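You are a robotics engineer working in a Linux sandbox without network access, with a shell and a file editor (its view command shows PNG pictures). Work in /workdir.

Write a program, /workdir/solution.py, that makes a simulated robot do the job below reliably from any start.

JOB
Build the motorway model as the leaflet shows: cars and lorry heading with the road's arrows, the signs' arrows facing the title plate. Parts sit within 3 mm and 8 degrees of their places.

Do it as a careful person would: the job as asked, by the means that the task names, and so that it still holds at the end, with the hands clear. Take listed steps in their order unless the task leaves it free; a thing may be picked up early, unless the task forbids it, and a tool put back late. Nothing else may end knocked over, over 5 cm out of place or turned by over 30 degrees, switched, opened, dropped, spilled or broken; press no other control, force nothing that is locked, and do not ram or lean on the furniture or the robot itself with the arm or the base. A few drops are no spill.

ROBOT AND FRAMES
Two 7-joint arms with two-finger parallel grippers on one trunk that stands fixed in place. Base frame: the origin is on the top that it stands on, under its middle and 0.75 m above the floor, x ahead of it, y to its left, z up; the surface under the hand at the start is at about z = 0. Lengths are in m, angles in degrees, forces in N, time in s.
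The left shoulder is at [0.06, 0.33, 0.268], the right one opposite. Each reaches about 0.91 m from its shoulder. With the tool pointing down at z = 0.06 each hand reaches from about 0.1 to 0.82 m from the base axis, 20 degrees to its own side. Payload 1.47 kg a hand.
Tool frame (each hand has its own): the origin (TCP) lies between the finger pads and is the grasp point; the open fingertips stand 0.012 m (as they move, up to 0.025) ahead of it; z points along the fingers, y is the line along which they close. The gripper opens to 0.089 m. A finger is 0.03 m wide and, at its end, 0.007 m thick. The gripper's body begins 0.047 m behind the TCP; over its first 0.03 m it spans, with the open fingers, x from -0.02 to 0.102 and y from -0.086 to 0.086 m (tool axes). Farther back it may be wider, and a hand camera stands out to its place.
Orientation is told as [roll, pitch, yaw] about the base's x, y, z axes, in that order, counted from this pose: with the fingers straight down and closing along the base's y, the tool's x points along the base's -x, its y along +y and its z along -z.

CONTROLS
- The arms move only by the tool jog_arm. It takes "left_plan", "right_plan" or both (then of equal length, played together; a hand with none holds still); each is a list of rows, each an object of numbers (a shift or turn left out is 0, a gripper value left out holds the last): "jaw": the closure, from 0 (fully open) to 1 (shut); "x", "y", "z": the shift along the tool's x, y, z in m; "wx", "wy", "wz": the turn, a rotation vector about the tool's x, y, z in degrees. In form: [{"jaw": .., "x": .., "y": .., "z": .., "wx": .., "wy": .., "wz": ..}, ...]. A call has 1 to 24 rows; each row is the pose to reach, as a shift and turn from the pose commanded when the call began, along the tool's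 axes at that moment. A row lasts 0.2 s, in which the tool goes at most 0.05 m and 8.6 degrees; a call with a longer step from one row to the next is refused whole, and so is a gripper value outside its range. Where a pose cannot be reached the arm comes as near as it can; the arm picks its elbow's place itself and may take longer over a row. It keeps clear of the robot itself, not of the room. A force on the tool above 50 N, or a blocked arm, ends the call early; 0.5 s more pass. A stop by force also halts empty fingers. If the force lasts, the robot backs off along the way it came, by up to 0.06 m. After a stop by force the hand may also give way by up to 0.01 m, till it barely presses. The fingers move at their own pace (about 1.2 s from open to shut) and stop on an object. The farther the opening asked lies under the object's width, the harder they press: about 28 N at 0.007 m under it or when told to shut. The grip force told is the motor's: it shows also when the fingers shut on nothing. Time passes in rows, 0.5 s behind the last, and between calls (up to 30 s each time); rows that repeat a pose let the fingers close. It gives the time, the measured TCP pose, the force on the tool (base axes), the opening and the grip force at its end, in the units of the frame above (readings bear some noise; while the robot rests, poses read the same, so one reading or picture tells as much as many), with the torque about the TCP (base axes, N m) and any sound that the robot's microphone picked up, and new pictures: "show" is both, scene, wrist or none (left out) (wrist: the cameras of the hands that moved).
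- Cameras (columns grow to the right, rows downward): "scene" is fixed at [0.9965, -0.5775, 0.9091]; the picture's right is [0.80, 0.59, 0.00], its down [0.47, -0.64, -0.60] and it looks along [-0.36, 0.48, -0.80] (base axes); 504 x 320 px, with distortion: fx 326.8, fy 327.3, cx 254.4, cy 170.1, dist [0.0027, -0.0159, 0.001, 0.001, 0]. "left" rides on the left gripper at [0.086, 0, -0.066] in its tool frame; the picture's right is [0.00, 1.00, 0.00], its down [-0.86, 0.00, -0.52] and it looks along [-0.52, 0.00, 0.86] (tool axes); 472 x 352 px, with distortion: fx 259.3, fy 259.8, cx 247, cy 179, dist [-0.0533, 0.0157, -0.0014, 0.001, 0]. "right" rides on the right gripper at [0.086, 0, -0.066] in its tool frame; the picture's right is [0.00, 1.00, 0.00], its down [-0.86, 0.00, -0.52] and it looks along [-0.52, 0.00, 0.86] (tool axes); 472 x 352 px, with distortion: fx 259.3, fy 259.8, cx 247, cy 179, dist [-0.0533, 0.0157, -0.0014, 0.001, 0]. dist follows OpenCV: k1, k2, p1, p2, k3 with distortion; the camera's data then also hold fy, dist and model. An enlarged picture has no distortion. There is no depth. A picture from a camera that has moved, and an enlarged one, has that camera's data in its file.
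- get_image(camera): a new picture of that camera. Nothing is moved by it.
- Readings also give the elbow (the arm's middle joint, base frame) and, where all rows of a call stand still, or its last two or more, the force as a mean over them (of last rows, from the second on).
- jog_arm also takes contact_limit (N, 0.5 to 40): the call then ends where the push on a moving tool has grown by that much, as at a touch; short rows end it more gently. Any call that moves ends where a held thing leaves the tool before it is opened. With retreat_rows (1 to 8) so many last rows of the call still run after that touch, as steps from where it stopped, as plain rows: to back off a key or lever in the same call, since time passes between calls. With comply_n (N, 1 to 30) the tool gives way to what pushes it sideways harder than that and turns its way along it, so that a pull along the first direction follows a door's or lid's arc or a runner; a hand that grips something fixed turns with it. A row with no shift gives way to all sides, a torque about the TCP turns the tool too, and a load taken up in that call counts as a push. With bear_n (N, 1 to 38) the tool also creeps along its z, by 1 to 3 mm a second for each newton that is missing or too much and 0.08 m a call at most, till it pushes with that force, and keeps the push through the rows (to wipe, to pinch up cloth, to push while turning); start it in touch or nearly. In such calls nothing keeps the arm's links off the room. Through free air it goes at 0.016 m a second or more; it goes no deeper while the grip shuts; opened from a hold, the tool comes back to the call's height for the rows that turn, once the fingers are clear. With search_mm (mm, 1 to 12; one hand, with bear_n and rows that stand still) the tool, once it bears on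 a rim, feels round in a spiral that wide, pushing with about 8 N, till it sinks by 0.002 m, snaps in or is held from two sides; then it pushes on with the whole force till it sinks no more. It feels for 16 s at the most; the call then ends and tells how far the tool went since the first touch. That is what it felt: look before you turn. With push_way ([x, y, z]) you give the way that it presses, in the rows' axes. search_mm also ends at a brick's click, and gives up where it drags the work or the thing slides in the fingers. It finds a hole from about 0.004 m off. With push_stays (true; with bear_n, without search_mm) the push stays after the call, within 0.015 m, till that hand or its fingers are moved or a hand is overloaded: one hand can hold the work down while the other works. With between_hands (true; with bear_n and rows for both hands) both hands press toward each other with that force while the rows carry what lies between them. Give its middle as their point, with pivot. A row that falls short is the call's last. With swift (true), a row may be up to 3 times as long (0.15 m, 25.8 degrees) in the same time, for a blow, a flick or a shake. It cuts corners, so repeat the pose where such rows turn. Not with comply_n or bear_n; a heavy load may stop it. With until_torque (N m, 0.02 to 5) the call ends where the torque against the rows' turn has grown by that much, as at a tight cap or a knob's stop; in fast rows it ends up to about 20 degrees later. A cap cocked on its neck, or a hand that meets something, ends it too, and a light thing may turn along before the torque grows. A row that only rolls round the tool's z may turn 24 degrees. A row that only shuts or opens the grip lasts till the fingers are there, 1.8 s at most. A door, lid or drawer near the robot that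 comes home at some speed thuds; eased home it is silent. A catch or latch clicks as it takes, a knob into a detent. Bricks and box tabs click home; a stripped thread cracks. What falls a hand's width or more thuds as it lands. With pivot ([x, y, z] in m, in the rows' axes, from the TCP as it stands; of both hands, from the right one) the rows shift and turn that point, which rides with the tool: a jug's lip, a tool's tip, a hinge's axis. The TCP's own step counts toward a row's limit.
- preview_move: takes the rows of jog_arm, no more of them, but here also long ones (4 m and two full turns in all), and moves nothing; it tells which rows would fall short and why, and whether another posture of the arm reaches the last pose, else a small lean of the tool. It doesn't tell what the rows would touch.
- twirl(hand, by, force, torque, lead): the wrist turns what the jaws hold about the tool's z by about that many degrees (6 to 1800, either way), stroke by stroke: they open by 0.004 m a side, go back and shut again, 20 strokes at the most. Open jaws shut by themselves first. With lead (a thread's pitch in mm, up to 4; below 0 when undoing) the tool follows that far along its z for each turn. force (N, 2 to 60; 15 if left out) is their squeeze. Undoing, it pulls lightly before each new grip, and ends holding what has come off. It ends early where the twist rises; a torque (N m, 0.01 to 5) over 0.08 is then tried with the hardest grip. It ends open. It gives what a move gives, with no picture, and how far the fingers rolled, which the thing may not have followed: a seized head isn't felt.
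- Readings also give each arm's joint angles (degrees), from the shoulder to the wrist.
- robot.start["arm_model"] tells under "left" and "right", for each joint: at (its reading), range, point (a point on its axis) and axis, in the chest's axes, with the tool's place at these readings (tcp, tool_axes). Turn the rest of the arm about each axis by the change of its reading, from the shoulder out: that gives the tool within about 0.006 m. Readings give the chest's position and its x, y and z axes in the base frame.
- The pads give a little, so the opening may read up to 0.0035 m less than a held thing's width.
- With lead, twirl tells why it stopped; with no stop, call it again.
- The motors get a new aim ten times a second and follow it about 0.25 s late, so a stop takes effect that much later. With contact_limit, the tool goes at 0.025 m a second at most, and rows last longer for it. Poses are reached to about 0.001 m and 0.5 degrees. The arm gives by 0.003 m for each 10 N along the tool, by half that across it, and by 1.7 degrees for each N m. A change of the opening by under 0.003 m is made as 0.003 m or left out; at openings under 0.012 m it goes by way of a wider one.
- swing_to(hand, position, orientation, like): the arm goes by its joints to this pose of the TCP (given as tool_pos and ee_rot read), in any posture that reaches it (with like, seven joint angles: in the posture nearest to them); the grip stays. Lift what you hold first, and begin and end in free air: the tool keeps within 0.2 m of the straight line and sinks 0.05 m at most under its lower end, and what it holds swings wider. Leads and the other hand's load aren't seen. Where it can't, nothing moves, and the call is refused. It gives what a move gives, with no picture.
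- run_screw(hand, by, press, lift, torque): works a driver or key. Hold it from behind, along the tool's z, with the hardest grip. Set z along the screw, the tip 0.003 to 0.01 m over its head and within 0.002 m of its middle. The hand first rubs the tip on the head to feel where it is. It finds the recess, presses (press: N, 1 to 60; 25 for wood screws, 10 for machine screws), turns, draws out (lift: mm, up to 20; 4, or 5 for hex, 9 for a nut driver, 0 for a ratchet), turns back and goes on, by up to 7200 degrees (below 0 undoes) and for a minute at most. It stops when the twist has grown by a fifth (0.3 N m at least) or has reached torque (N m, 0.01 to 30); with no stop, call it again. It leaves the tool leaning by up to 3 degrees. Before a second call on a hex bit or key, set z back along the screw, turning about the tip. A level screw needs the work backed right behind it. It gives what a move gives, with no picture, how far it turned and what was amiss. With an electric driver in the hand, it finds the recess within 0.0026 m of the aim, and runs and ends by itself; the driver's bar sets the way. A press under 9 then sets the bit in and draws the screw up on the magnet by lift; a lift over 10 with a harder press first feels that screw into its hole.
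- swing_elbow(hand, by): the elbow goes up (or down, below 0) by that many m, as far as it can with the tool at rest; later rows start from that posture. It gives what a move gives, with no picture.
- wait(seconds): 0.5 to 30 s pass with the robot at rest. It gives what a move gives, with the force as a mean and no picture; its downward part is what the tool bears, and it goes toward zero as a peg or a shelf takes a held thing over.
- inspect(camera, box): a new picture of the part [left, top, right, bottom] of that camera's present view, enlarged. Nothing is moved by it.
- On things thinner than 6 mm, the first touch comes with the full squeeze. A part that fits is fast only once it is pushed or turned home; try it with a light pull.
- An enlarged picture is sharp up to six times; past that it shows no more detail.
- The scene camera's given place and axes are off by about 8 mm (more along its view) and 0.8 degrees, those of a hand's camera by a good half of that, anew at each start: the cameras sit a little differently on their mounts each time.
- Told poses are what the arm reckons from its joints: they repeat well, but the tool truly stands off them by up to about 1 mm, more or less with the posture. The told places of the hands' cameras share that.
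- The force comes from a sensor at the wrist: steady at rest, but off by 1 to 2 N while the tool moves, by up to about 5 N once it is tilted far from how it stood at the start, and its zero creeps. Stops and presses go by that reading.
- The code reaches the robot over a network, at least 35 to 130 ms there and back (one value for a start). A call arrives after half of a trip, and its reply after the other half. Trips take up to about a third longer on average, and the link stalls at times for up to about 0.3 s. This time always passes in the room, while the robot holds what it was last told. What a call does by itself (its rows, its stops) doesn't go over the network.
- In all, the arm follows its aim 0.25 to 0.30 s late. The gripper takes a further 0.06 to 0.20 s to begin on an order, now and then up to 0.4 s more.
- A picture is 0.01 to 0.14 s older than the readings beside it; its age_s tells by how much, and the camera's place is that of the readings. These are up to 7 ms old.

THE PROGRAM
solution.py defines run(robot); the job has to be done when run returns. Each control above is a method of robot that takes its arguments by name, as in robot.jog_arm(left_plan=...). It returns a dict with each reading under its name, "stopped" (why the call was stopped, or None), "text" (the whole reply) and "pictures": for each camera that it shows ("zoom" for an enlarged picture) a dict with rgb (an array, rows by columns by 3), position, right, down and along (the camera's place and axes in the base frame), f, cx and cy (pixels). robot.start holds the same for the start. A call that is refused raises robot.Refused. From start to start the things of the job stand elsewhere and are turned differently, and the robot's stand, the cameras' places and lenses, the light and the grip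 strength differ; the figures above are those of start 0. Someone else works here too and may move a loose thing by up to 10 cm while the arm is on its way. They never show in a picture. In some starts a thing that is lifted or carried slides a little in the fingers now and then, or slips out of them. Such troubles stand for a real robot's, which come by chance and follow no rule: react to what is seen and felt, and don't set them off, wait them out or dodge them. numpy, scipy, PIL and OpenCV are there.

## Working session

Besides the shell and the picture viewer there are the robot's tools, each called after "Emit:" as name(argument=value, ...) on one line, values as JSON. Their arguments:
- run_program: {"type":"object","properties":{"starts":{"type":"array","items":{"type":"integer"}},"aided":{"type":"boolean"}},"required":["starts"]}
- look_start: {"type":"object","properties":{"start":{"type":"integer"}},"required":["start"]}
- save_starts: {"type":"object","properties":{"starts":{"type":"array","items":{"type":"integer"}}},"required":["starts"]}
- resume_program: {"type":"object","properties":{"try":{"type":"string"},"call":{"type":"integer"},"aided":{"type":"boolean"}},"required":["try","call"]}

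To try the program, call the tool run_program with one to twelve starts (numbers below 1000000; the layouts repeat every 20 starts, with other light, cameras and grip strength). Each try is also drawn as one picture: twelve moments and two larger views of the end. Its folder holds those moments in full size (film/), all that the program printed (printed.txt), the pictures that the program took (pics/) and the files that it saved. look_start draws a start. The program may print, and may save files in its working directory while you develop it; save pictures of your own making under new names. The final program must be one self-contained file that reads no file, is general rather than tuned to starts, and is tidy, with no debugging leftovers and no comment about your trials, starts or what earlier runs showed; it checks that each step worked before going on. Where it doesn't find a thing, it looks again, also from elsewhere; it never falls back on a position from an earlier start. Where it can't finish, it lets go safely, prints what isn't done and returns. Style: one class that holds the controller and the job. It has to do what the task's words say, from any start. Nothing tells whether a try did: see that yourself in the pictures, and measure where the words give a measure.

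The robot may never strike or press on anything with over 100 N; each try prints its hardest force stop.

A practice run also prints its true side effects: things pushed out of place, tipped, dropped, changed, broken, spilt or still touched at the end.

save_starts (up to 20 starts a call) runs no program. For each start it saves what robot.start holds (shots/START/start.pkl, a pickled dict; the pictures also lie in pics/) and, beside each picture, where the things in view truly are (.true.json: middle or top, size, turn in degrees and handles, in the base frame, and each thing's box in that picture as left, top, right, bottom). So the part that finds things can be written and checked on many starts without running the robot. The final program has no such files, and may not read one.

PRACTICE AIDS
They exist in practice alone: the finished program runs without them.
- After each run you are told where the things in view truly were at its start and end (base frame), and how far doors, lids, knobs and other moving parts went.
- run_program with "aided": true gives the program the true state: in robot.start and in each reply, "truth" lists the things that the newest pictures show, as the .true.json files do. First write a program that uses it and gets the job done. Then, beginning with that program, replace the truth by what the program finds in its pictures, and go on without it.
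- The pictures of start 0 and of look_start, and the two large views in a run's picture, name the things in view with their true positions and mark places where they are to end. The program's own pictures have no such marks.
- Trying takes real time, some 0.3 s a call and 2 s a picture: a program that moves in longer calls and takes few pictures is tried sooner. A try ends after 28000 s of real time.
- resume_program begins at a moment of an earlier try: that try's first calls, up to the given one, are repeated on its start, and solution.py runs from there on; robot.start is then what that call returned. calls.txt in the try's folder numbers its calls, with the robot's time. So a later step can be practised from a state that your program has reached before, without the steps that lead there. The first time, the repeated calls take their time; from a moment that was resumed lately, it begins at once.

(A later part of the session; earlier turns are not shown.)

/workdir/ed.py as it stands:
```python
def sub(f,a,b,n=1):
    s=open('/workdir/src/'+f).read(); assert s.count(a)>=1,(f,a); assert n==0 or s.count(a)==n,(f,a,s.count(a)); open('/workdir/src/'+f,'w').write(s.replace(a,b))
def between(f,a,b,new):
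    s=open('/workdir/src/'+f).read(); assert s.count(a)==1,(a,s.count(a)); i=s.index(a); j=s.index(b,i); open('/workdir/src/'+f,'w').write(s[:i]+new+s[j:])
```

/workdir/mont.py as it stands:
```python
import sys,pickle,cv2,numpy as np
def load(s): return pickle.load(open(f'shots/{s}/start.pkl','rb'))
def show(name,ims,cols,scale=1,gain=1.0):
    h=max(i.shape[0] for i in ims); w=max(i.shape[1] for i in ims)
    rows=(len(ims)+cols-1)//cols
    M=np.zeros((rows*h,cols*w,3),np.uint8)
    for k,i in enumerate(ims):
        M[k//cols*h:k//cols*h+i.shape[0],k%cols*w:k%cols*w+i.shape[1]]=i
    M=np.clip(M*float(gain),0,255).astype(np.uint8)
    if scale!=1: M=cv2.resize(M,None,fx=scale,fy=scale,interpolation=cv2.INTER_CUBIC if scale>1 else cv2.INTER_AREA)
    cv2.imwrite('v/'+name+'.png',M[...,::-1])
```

```bash
cd /workdir; sed -n 170,215p src/a_geom.py; sed -n 40,60p src/b_shapes.py; sed -n 98,135p src/b_shapes.py; sed -n 215,240p src/e_arms.py
```

```text
def skin(body, hull, spacing):
    """Evenly spread points on a solid, with their normals."""
    corners = body.corners[hull.simplices]
    sides = corners[:, 1:] - corners[:, :1]
    area = np.linalg.norm(np.cross(sides[:, 0], sides[:, 1]), axis=1) / 2
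    weight = area + body.rounding * np.linalg.norm(sides, axis=2).max(1) / 2
    index = np.arange(max(int(weight.sum() / spacing ** 2), 4)) + 0.5
    face = np.searchsorted(np.cumsum(weight) / weight.sum(), index / len(index))
    mix = index[:, None] * [0.754878, 0.569840] % 1
    mix = np.where(mix.sum(1, keepdims=True) > 1, 1 - mix, mix)
    normals = hull.equations[face, :3]
    return corners[face, 0] + (mix[..., None] * sides[face]).sum(1) + body.rounding * normals, normals


def build(solids, marks=(), spacing=1.5, grain=2.5, slack=0.7):
    """Samples the edges of a shape at that spacing and its faces at that grain. The true edges
    may lie off them by the slack."""
    hulls = [ConvexHull(body.corners) for body in solids]
    planes = [np.unique(hull.equations.round(7), axis=0) - [0, 0, 0, body.rounding]
              for body, hull in zip(solids, hulls)]
    edges = [(k, *edge) for k, pair in enumerate(zip(solids, hulls)) for edge in hull_edges(*pair)]
    edges += [(-1, *edge) for mark in marks if mark.brighter != HIDDEN for edge in patch_edges(mark)]
    owner, start, end, one, two, out, rounding, sharp, brighter = map(np.array, zip(*edges))
    counts = np.round(np.linalg.norm((end - start) / spacing, axis=1) / MM + 0.1).astype(int)
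    edge = np.repeat(np.arange(len(edges)), counts)
    part_way = np.concatenate([(np.arange(n) + 0.5) / max(n, 1) for n in counts])[:, None]
    points, normals, colours = [], [], []
    for k, (body, hull) in enumerate(zip(solids, hulls)):
        spots, facing = skin(body, hull, grain * MM)
        bare = np.ones(len(spots), bool)
        for other in planes[:k] + planes[k + 1:]:
            bare &= ~inside(other, spots + 0.2 * MM * facing)
        paint = np.full(len(spots), body.colour, dtype="U8")
        for mark in (m for m in marks if len(m.corners) > 2):
            flat = np.abs(mark.normal) < 0.5
            border = (mark.corners[:, flat] / MM).astype(np.float32)
            near = (facing @ mark.normal > 0.9) & (np.abs((spots - mark.corners[0]) @ mark.normal) < MM)
            for i in np.flatnonzero(near):
                if cv2.pointPolygonTest(border, tuple(spots[i, flat] / MM), False) > 0:
                    paint[i] = mark.colour
        points.append(spots[bare]), normals.append(facing[bare]), colours.append(paint[bare])
    corners = np.concatenate([body.corners + body.rounding * way for body in solids
                              for way in np.r_[np.eye(3), -np.eye(3)]])
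    samples = start[edge] + part_way * (end - start)[edge]
    cloud = np.concatenate([samples + (rounding[:, None] * out)[edge], *points])
    return Record(


def post():
    return build([block("grey", 22, 22, (0, 13), 1), block("grey", 12, 12, (11, 64), 1),
                  peg("grey", 0, 0, 64, 6, 6, 11, 1.2, 2)])


def beam(spacing):
    nodes = [(x, 17 if k % 2 else 1.4) for k, x in enumerate(np.linspace(-118.5, 118.5, 17))]
    braces = [patch("grey", side, s * 8, nodes[k:k + 2], RIDGE)
              for s, side in ((1, "+y"), (-1, "-y")) for k in range(16)]
    rails = [patch("grey", "+z", 18, [(-118, y), (118, y)], RIDGE) for y in (7.2, -7.2)]
    holes = [patch("dark", side, z, oblong(x, 0, 6.7, 6.7), -1)
             for side, z in (("+z", 18), ("-z", 0)) for x in (110, -110)]
    pegs = [peg("grey", x, 0, 18, 14.2, 6.2, 8) for x in (-66, 0, 66)]
    return build([block("grey", 238, 16.1, (0, 18))] + pegs, braces + rails + holes, spacing, 3, 1.0)


def sign(colour):
    return build([block("grey", 28, 15, (0, 12), 0.4), block(colour, 50, 3, (12, 44), 0.4)])

                 + [patch("road", "+z", 0, oblong(152.5, 45, 69, 70), -1)], 6, 15)


def kind(shape, folds, lying, holds, alike=(), mark=None, tips=(), pegs=(8, 6.2), details=None):
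    """A kind of part.

    folds: how many ways round it fits its place (12 for a round one).
    lying: the turns by which it may lie, besides standing.
    holds: for each pair of faces to grip, the axis across them, their distance, their extents
        along the other two axes, and a cost.
    alike: turns that leave its outline much the same.
    mark: a face, its level and a line across what tells the turns apart: a socket or an arrow.
    tips: an axis and the angles at which it may be let go leaning, to fall upright or on its side.
    pegs: the height of the pegs that take it, and the least that it stays too high if it misses one.
    details: for close fits of a long part, its shape with the short edges sampled more densely. As it
        looks much the same when slid along its length, these fits set out from many slides."""
    slides = sorted(range(-14, 15, 2), key=abs) if details else [0]
    about = frame(shape.middle)
    turns = turn("z", np.arange(folds) * 360 / folds)
    rests = [resting(shape, turn(*way)) for way in [("z", 0), *lying]]
    alike = [about @ turn(*way) @ inverse(about) for way in [("z", 0), *alike]]
    stands = np.array([rest @ way for rest in rests for way in alike])
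    stands = [*stands[np.unique(stands[:, 2, :3].round() + 0, axis=0, return_index=True)[1]],
              *(turn(tips[0], side * angle) for side in (1, -1) for angle in tips[1:])]
    tumbles = [resting(shape, turn("y", tilt) @ turn("z", spin))
               for tilt in np.arange(22, min(max(angle for _, angle in lying) + 45, 180), 22)
               for spin in np.arange(0, 359 / folds, 24 / np.sin(np.radians(tilt)))]
    return Record(
        shape=shape, folds=folds, turns=turns, holds=holds, rests=rests, tumbles=tumbles, alike=alike,
        ups=np.array([(rest @ way)[2, :3] for rest in rests for way in [*turns, *alike]]),
        sweeps=[360 // folds * (folds < 12)] + [360] * len(lying),
        stands=np.array([resting(shape, way) for way in stands]),
        details=details or shape, slides=frame(np.outer(slides, (MM, 0, 0))),
        mark=mark and patch("dark", *mark), peg_height=pegs[0] * MM, missed=pegs[1] * MM, grips=None,
        mirages=[])  # where a closer look did not bear out a find


def laid(kind, pose, level):
    """The grip, drawn back to where the camera has a good view of the part."""
    return grip @ shift(z=middle_of(shape, inverse(grip))[2] - STAND_OFF)


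def fit_in_hand(arm, views):
    """The fit of what an arm holds: as it was last seen, or sunk in the fingers, or, only if
    neither will do, slid and turned between them."""
    shape, spreads = arm.load.kind.details, (1.5, 1, 0.6, 0.4, 0.3)
    poses = arm.pose @ arm.held @ arm.load.kind.slides
    found = best_fit(shape, poses, views, (1, 0.7, 0.7), (0.7, 1.2, 0.7), spreads, arm.pose)
    lowered = [shift(z=-z * MM) @ pose for z in (3, 6) for pose in poses]
    sunk = best_fit(shape, lowered, views, (0.6, 0.6, 2), 1, spreads)
    if sunk.score > found.score + 0.025 and sunk.pose[2, 3] < found.pose[2, 3] - 1.5 * MM:
        found = sunk
    if found.score > 0.42:
        return found
    pads = shift(z=fingertip(arm.grips.width) - 0.008)
    slides = [shift(x, 0, z) @ pads @ turn("y", angle) @ inverse(pads)
              for x, z, angle in product((0, 0.005, -0.005), (0, 0.005), (0, 10, -10))]
    slid = best_fit(shape, [arm.pose @ slide @ arm.held for slide in slides], views,
                    (4, 0.7, 4), (0.7, 8, 0.7), (2.5, *spreads), arm.pose)
    return slid if slid.score > found.score + 0.2 else found


def viewpoints(targets, distances, slants, step=15):
    """Tool poses from which the camera has one of the targets in the middle of its picture."""
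```

```bash
cd /workdir; python3 - <<'E'
from ed import sub
sub('src/a_geom.py','''    """Samples the edges of a shape at that spacing and its faces at that grain. The true edges
    may lie off them by the slack."""''','''    """Samples the edges of a shape at that spacing (one, or one for each axis) and its faces at
    that grain. The true edges may lie off them by the slack."""''',1)
E
awk 'length>108' src/*.py; ./mk.sh; rm -rf src_022; cp -r src src_022; python3 -c "
import time; t=time.time()
import solution; print(time.time()-t)"; python3 -m pyflakes solution.py 2>&1 | head
```

```text
2191 solution.py
0.2607862949371338
python3.13: No module named pyflakesTraceback (most recent call last):
  File "<stdin>", line 2, in <module>
  File "/workdir/ed.py", line 2, in sub
    s=open('/workdir/src/'+f).read(); assert s.count(a)>=1,(f,a); assert n==0 or s.count(a)==n,(f,a,s.count(a)); open('/workdir/src/'+f,'w').write(s.replace(a,b))
      ~~~~^^^^^^^^^^^^^^^^^^^
FileNotFoundError: [Errno 2] No such file or directory: '/workdir/src/src/a_geom.py'
```

```bash
cd /workdir; python3 - <<'E'
from ed import sub
sub('a_geom.py','''    """Samples the edges of a shape at that spacing and its faces at that grain. The true edges
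    may lie off them by the slack."""''','''    """Samples the edges of a shape at that spacing (one, or one for each axis) and its faces at
    that grain. The true edges may lie off them by the slack."""''',1)
E
awk 'length>108' src/*.py; ./mk.sh; rm -rf src_022; cp -r src src_022; grep -n "one for each axis" solution.py; tail -20 solution.py
```

```text
2191 solution.py
185:    """Samples the edges of a shape at that spacing (one, or one for each axis) and its faces at
        if not (carries or any(self.sits(part, self.look_at(part, normals)) for _ in range(2))):
            print(f"The {part.name} does not sit in its place.")
            part.place.part, part.place, part.sure, part.since = None, None, False, self.pictures - 2
            found = fit_perched(part.kind, part.pose, [self.staged(view, part) for view in self.views[-3:]])
            part.pose = found.pose
            if found.score < CERTAIN:
                self.recheck(part, self.views[-1])

    def look_model_over(self):
        """Sees from both ends of the road that every part is still in its place."""
        for side, target in ((1, (0, 0, 0.03)), (-1, (0, 0.05, 0.07))):
            tools = viewpoints(carry(self.base.pose, np.array([target])), 0.28, (30, 45, 55))
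            eyes = (inverse(self.base.pose) @ tools @ shift(*CAMERA))[:, :3, 3]
            view = self.look(self.arms, tools, -15 * side * eyes[:, 1], 1.15)
            self.check_base(view)
            self.review(view)


def run(robot):
    Builder(robot).run()
```

Emit:
run_program(starts=[117,118,119,120])

```text
start 117: the program ran to its end; ended at 1644 s after 924 calls; force stops 0; side effects: none; picture: runs/022_start117/film.png
truly, at the start (base frame, m): model base middle [0.502, -0.3, 0.018], turned 90.0 degrees; model hedge middle [0.428, 0.034, 0.014], turned -66.0 degrees; model hedge middle [0.266, -0.03, 0.008], turned 123.0 degrees; model hedge middle [0.446, -0.129, 0.014], turned 10.0 degrees; white model car middle [0.522, 0.059, 0.014], turned 18.0 degrees; yellow model car middle [0.69, -0.172, 0.013], turned 123.0 degrees; red model car middle [0.537, -0.14, 0.014], turned 91.0 degrees; model lorry middle [0.377, 0.156, 0.021], turned 82.0 degrees; model container middle [0.689, -0.048, 0.018], turned 148.0 degrees; model tree middle [0.659, 0.09, 0.034], turned 7.0 degrees; model tree middle [0.494, -0.047, 0.034], turned 176.0 degrees; model tree middle [0.604, 0.081, 0.034], turned 91.0 degrees; gantry post middle [0.567, -0.783, 0.038], turned 9.0 degrees; model street lamp middle [0.597, -0.615, 0.051], turned 151.0 degrees; gantry post middle [0.597, -0.55, 0.044], turned 98.0 degrees; model street lamp middle [0.597, -0.69, 0.051], turned 169.0 degrees
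truly, at the end (base frame, m): model base middle [0.502, -0.3, 0.018], turned 90.0 degrees; model hedge middle [0.503, -0.3, 0.03], turned -90.0 degrees; model hedge middle [0.599, -0.3, 0.03], turned 90.0 degrees; model hedge middle [0.406, -0.3, 0.03], turned 90.0 degrees; white model car middle [0.467, -0.368, 0.03], turned -90.0 degrees; yellow model car middle [0.553, -0.368, 0.03], turned -90.0 degrees; red model car middle [0.548, -0.266, 0.03], turned 90.0 degrees; model lorry middle [0.472, -0.232, 0.04], turned 89.0 degrees; model container middle [0.487, -0.232, 0.048], turned 90.0 degrees; model tree middle [0.572, -0.19, 0.05], turned -10.0 degrees; model tree middle [0.51, -0.41, 0.05], turned 152.0 degrees; model tree middle [0.6, -0.41, 0.05], turned 1.0 degrees; gantry post middle [0.402, -0.41, 0.06], turned -90.0 degrees; model street lamp middle [0.597, -0.615, 0.051], turned 151.0 degrees; gantry post middle [0.403, -0.19, 0.06], turned 90.0 degrees; model street lamp middle [0.597, -0.69, 0.051], turned 169.0 degrees
Setback: the hedge has slipped out of the fingers
Setback: the hedge has slipped out of the fingers
Setback: the beam has slipped out of the fingers
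Setback: no way to bring the beam
Setback: no pose to go to
Setback: no pose to go to
Setback: no pose to go to
Setback: no pose to go to
Setback: no way to bring the beam
Setback: no pose to go to
Setback: no pose to go to
Setback: no pose to go to
Setback: no pose to go to
Setback: no way to bring the beam
Setback: no way to bring the beam
Setback: no pose to go to
Setback: no pose to go to
Setback: no pose to go to
Setback: no pose to go to
Setback: no way to bring the beam
Setback: no pose to go to
Setback: no pose to go to
Setback: no pose to go to
Setback: no pose to go to
Setback: no way to bring the beam
Setback: no way to bring the beam
Setback: no pose to go to
Setback: no pose to go to
Setback: no pose to go to
Setback: no pose to go to
Setback: no way to bring the beam
Setback: no pose to go to
Setback: no pose to go to
Setback: no pose to go to
Setback: no pose to go to
Setback: no way to bring the beam
Setback: no way to bring the beam
Setback: no pose to go to
Setback: no pose to go to
Setback: no pose to go to
Setback: no pose to go to
Setback: no way to bring the beam
Setback: no pose to go to
Setback: no pose to go to
Setback: no pose to go to
Setback: no pose to go to
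Setback: no way to bring the beam
Setback: no way to bring the beam
Setback: no pose to go to
Setback: no pose to go to
Setback: no pose to go to
Setback: no pose to go to
Setback: no way to bring the beam
Setback: no pose to go to
Setback: no pose to go to
Setback: no pose to go to
Setback: no pose to go to
Setback: no way to bring the beam
Setback: no way to bring the beam
Setback: no pose to go to
Setback: no pose to go to
Setback: no pose to go to
Setback: no pose to go to
Setback: no way to bring the beam
Giving up: the beam does not get to its place
Not in place: beam, blue sign, green sign, orange sign, lamp, lamp

start 118: the program ran to its end; ended at 770 s after 474 calls; force stops 0; side effects: none; picture: runs/022_start118/film.png
truly, at the start (base frame, m): model base middle [0.502, -0.3, 0.018], turned 90.0 degrees; model hedge middle [0.377, 0.014, 0.014], turned 126.0 degrees; model hedge middle [0.345, -0.045, 0.012], turned 84.0 degrees; model hedge middle [0.433, 0.009, 0.014], turned -17.0 degrees; white model car middle [0.566, 0.036, 0.014], turned 3.0 degrees; yellow model car middle [0.495, -0.123, 0.014], turned 43.0 degrees; red model car middle [0.657, -0.089, 0.014], turned 179.0 degrees; model lorry middle [0.437, 0.112, 0.024], turned 47.0 degrees; model container middle [0.62, 0.115, 0.019], turned -43.0 degrees; model tree middle [0.583, -0.093, 0.034], turned 115.0 degrees; model tree middle [0.494, 0.018, 0.034], turned 152.0 degrees; model tree middle [0.55, 0.092, 0.034], turned 166.0 degrees; gantry post middle [0.577, -0.842, 0.038], turned -37.0 degrees; model street lamp middle [0.597, -0.615, 0.051], turned 151.0 degrees; gantry post middle [0.54, -0.571, 0.044], turned 161.0 degrees; model street lamp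 middle [0.597, -0.69, 0.051], turned 169.0 degrees
truly, at the end (base frame, m): model base middle [0.502, -0.3, 0.018], turned 90.0 degrees; model hedge middle [0.406, -0.3, 0.03], turned 90.0 degrees; model hedge middle [0.598, -0.3, 0.03], turned -90.0 degrees; model hedge middle [0.502, -0.3, 0.03], turned -90.0 degrees; white model car middle [0.467, -0.368, 0.03], turned -90.0 degrees; yellow model car middle [0.552, -0.368, 0.03], turned -90.0 degrees; red model car middle [0.547, -0.266, 0.03], turned 90.0 degrees; model lorry middle [0.472, -0.232, 0.04], turned 90.0 degrees; model container middle [0.487, -0.232, 0.048], turned -90.0 degrees; model tree middle [0.51, -0.41, 0.05], turned 60.0 degrees; model tree middle [0.6, -0.41, 0.05], turned 70.0 degrees; model tree middle [0.573, -0.19, 0.05], turned 175.0 degrees; gantry post middle [0.402, -0.41, 0.06], turned 180.0 degrees; model street lamp middle [0.454, -0.3, 0.067], turned -90.0 degrees; gantry post middle [0.403, -0.19, 0.06], turned 180.0 degrees; model street lamp middle [0.55, -0.3, 0.067], turned -90.0 degrees
Setback: the hedge needs another grip
Setback: the lamp has slipped out of the fingers
The model is built.

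start 119: the program ran to its end; ended at 799 s after 460 calls; force stops 0; side effects: none; picture: runs/022_start119/film.png
truly, at the start (base frame, m): model base middle [0.452, -0.05, 0.018], turned 90.0 degrees; model hedge middle [0.393, 0.108, 0.014], turned -80.0 degrees; model hedge middle [0.21, 0.223, 0.008], turned 139.0 degrees; model hedge middle [0.348, 0.267, 0.014], turned -20.0 degrees; white model car middle [0.512, 0.129, 0.014], turned -176.0 degrees; yellow model car middle [0.444, 0.282, 0.014], turned 123.0 degrees; red model car middle [0.504, 0.4, 0.012], turned -121.0 degrees; model lorry middle [0.42, 0.37, 0.024], turned 86.0 degrees; model container middle [0.615, 0.339, 0.019], turned -77.0 degrees; model tree middle [0.513, 0.185, 0.034], turned -107.0 degrees; model tree middle [0.615, 0.279, 0.034], turned 128.0 degrees; model tree middle [0.605, 0.208, 0.034], turned 161.0 degrees; gantry post middle [0.378, -0.219, 0.044], turned 129.0 degrees; model street lamp middle [0.547, -0.365, 0.051], turned 151.0 degrees; gantry post middle [0.484, -0.414, 0.044], turned 72.0 degrees; model street lamp middle [0.547, -0.44, 0.051], turned 169.0 degrees
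truly, at the end (base frame, m): model base middle [0.452, -0.05, 0.018], turned 90.0 degrees; model hedge middle [0.452, -0.05, 0.03], turned -90.0 degrees; model hedge middle [0.548, -0.05, 0.03], turned -90.0 degrees; model hedge middle [0.356, -0.05, 0.03], turned -90.0 degrees; white model car middle [0.417, -0.118, 0.03], turned -90.0 degrees; yellow model car middle [0.502, -0.118, 0.03], turned -90.0 degrees; red model car middle [0.497, -0.016, 0.03], turned 90.0 degrees; model lorry middle [0.422, 0.018, 0.04], turned 90.0 degrees; model container middle [0.437, 0.018, 0.048], turned -90.0 degrees; model tree middle [0.46, -0.16, 0.05], turned -138.0 degrees; model tree middle [0.522, 0.06, 0.05], turned 109.0 degrees; model tree middle [0.55, -0.16, 0.05], turned 98.0 degrees; gantry post middle [0.352, 0.06, 0.06], turned 90.0 degrees; model street lamp middle [0.404, -0.05, 0.067], turned -90.0 degrees; gantry post middle [0.352, -0.16, 0.06], turned 90.0 degrees; model street lamp middle [0.5, -0.05, 0.067], turned -90.0 degrees
Setback: no pose to go to
Setback: no pose to go to
Setback: no pose to go to
Setback: no pose to go to
The model is built.

start 120: the program ran to its end; ended at 868 s after 509 calls; force stops 0; side effects: none; picture: runs/022_start120/film.png
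truly, at the start (base frame, m): model base middle [0.502, 0.0, 0.018], turned 90.0 degrees; model hedge middle [0.304, 0.236, 0.008], turned 168.0 degrees; model hedge middle [0.384, 0.233, 0.014], turned -176.0 degrees; model hedge middle [0.439, 0.329, 0.014], turned -170.0 degrees; white model car middle [0.61, 0.18, 0.014], turned -168.0 degrees; yellow model car middle [0.588, 0.327, 0.014], turned 30.0 degrees; red model car middle [0.705, 0.067, 0.009], turned 14.0 degrees; model lorry middle [0.459, 0.512, 0.018], turned 44.0 degrees; model container middle [0.709, 0.288, 0.012], turned -44.0 degrees; model tree middle [0.514, 0.334, 0.034], turned -160.0 degrees; model tree middle [0.624, 0.242, 0.034], turned 134.0 degrees; model tree middle [0.626, 0.567, 0.015], turned -168.0 degrees; gantry post middle [0.547, -0.51, 0.038], turned -109.0 degrees; model street lamp middle [0.597, -0.315, 0.051], turned 151.0 degrees; gantry post middle [0.54, -0.291, 0.044], turned -70.0 degrees; model street lamp middle [0.597, -0.39, 0.051], turned 169.0 degrees
truly, at the end (base frame, m): model base middle [0.503, 0.0, 0.018], turned 90.0 degrees; model hedge middle [0.599, -0.001, 0.03], turned 90.0 degrees; model hedge middle [0.407, 0.0, 0.03], turned 90.0 degrees; model hedge middle [0.503, -0.001, 0.03], turned 90.0 degrees; white model car middle [0.468, -0.068, 0.03], turned -90.0 degrees; yellow model car middle [0.553, -0.068, 0.03], turned -90.0 degrees; red model car middle [0.548, 0.033, 0.03], turned 90.0 degrees; model lorry middle [0.473, 0.068, 0.04], turned 90.0 degrees; model container middle [0.488, 0.068, 0.048], turned 90.0 degrees; model tree middle [0.601, -0.11, 0.05], turned -136.0 degrees; model tree middle [0.511, -0.11, 0.05], turned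 67.0 degrees; model tree middle [0.573, 0.11, 0.05], turned 141.0 degrees; gantry post middle [0.403, -0.11, 0.06], turned -90.0 degrees; model street lamp middle [0.551, 0.0, 0.067], turned -90.0 degrees; gantry post middle [0.403, 0.11, 0.06], turned 0.0 degrees; model street lamp middle [0.455, 0.0, 0.067], turned -90.0 degrees
Setback: no pose to go to
Setback: no pose to go to
Setback: no pose to go to
Setback: no pose to go to
Setback: the yellow car does not lie as it did
Setback: no pose to go to
Setback: no pose to go to
Setback: no pose to go to
The model is built.
```

```bash
cd /workdir; ls runs/022_start117/; ls runs/022_start117/pics | tail -50 | head -20; wc -l runs/022_start117/calls.txt; cat ends.py m1.py
```

```text
calls.txt
film
film.png
pics
printed.txt
solution.py
906_zoom.json
906_zoom.png
909_zoom.json
909_zoom.png
912_zoom.json
912_zoom.png
915_zoom.json
915_zoom.png
918_zoom.json
918_zoom.png
922_zoom.json
922_zoom.png
925_zoom.json
925_zoom.png
928_zoom.json
928_zoom.png
931_zoom.json
931_zoom.png
934_zoom.json
934_zoom.png
924 runs/022_start117/calls.txt
import glob,cv2,sys,numpy as np
run=sys.argv[1]; rows=[]
for r in sys.argv[2:]:
    fs=sorted(glob.glob(f'runs/{run}_start{r}/pics/*.png'))[-2:]
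    ims=[]
    for f in fs:
        im=cv2.imread(f)
        im=cv2.resize(im,(800,597),interpolation=cv2.INTER_CUBIC)
        im=np.clip(im*min(200/np.percentile(im,98),2.2),0,255).astype(np.uint8); cv2.putText(im,str(r),(5,25),0,.9,(0,255,255),2); ims.append(im)
    rows.append(np.hstack(ims))
cv2.imwrite('v/e1.png',np.vstack(rows[:2]))
if rows[2:]: cv2.imwrite('v/e2.png',np.vstack(rows[2:]))
import sys,glob,cv2,numpy as np
from mont import show
run=sys.argv[1]; ns=sys.argv[2].split(','); cols=int(sys.argv[3]) if len(sys.argv)>3 else 3; sc=float(sys.argv[4]) if len(sys.argv)>4 else 1
ims=[]
for n in ns:
    f=glob.glob(f'runs/{run}/pics/{int(n):03d}_*.png')[0]; im=cv2.imread(f)[...,::-1].copy(); im=cv2.resize(im,(472,352),interpolation=cv2.INTER_AREA) if sc==1 else im
    im=np.clip(im*min(200/np.percentile(im,98),2.2),0,255).astype(np.uint8); cv2.putText(im,n,(5,20),0,.7,(255,255,0),2); ims.append(im)
show('a',ims,cols,sc)
```

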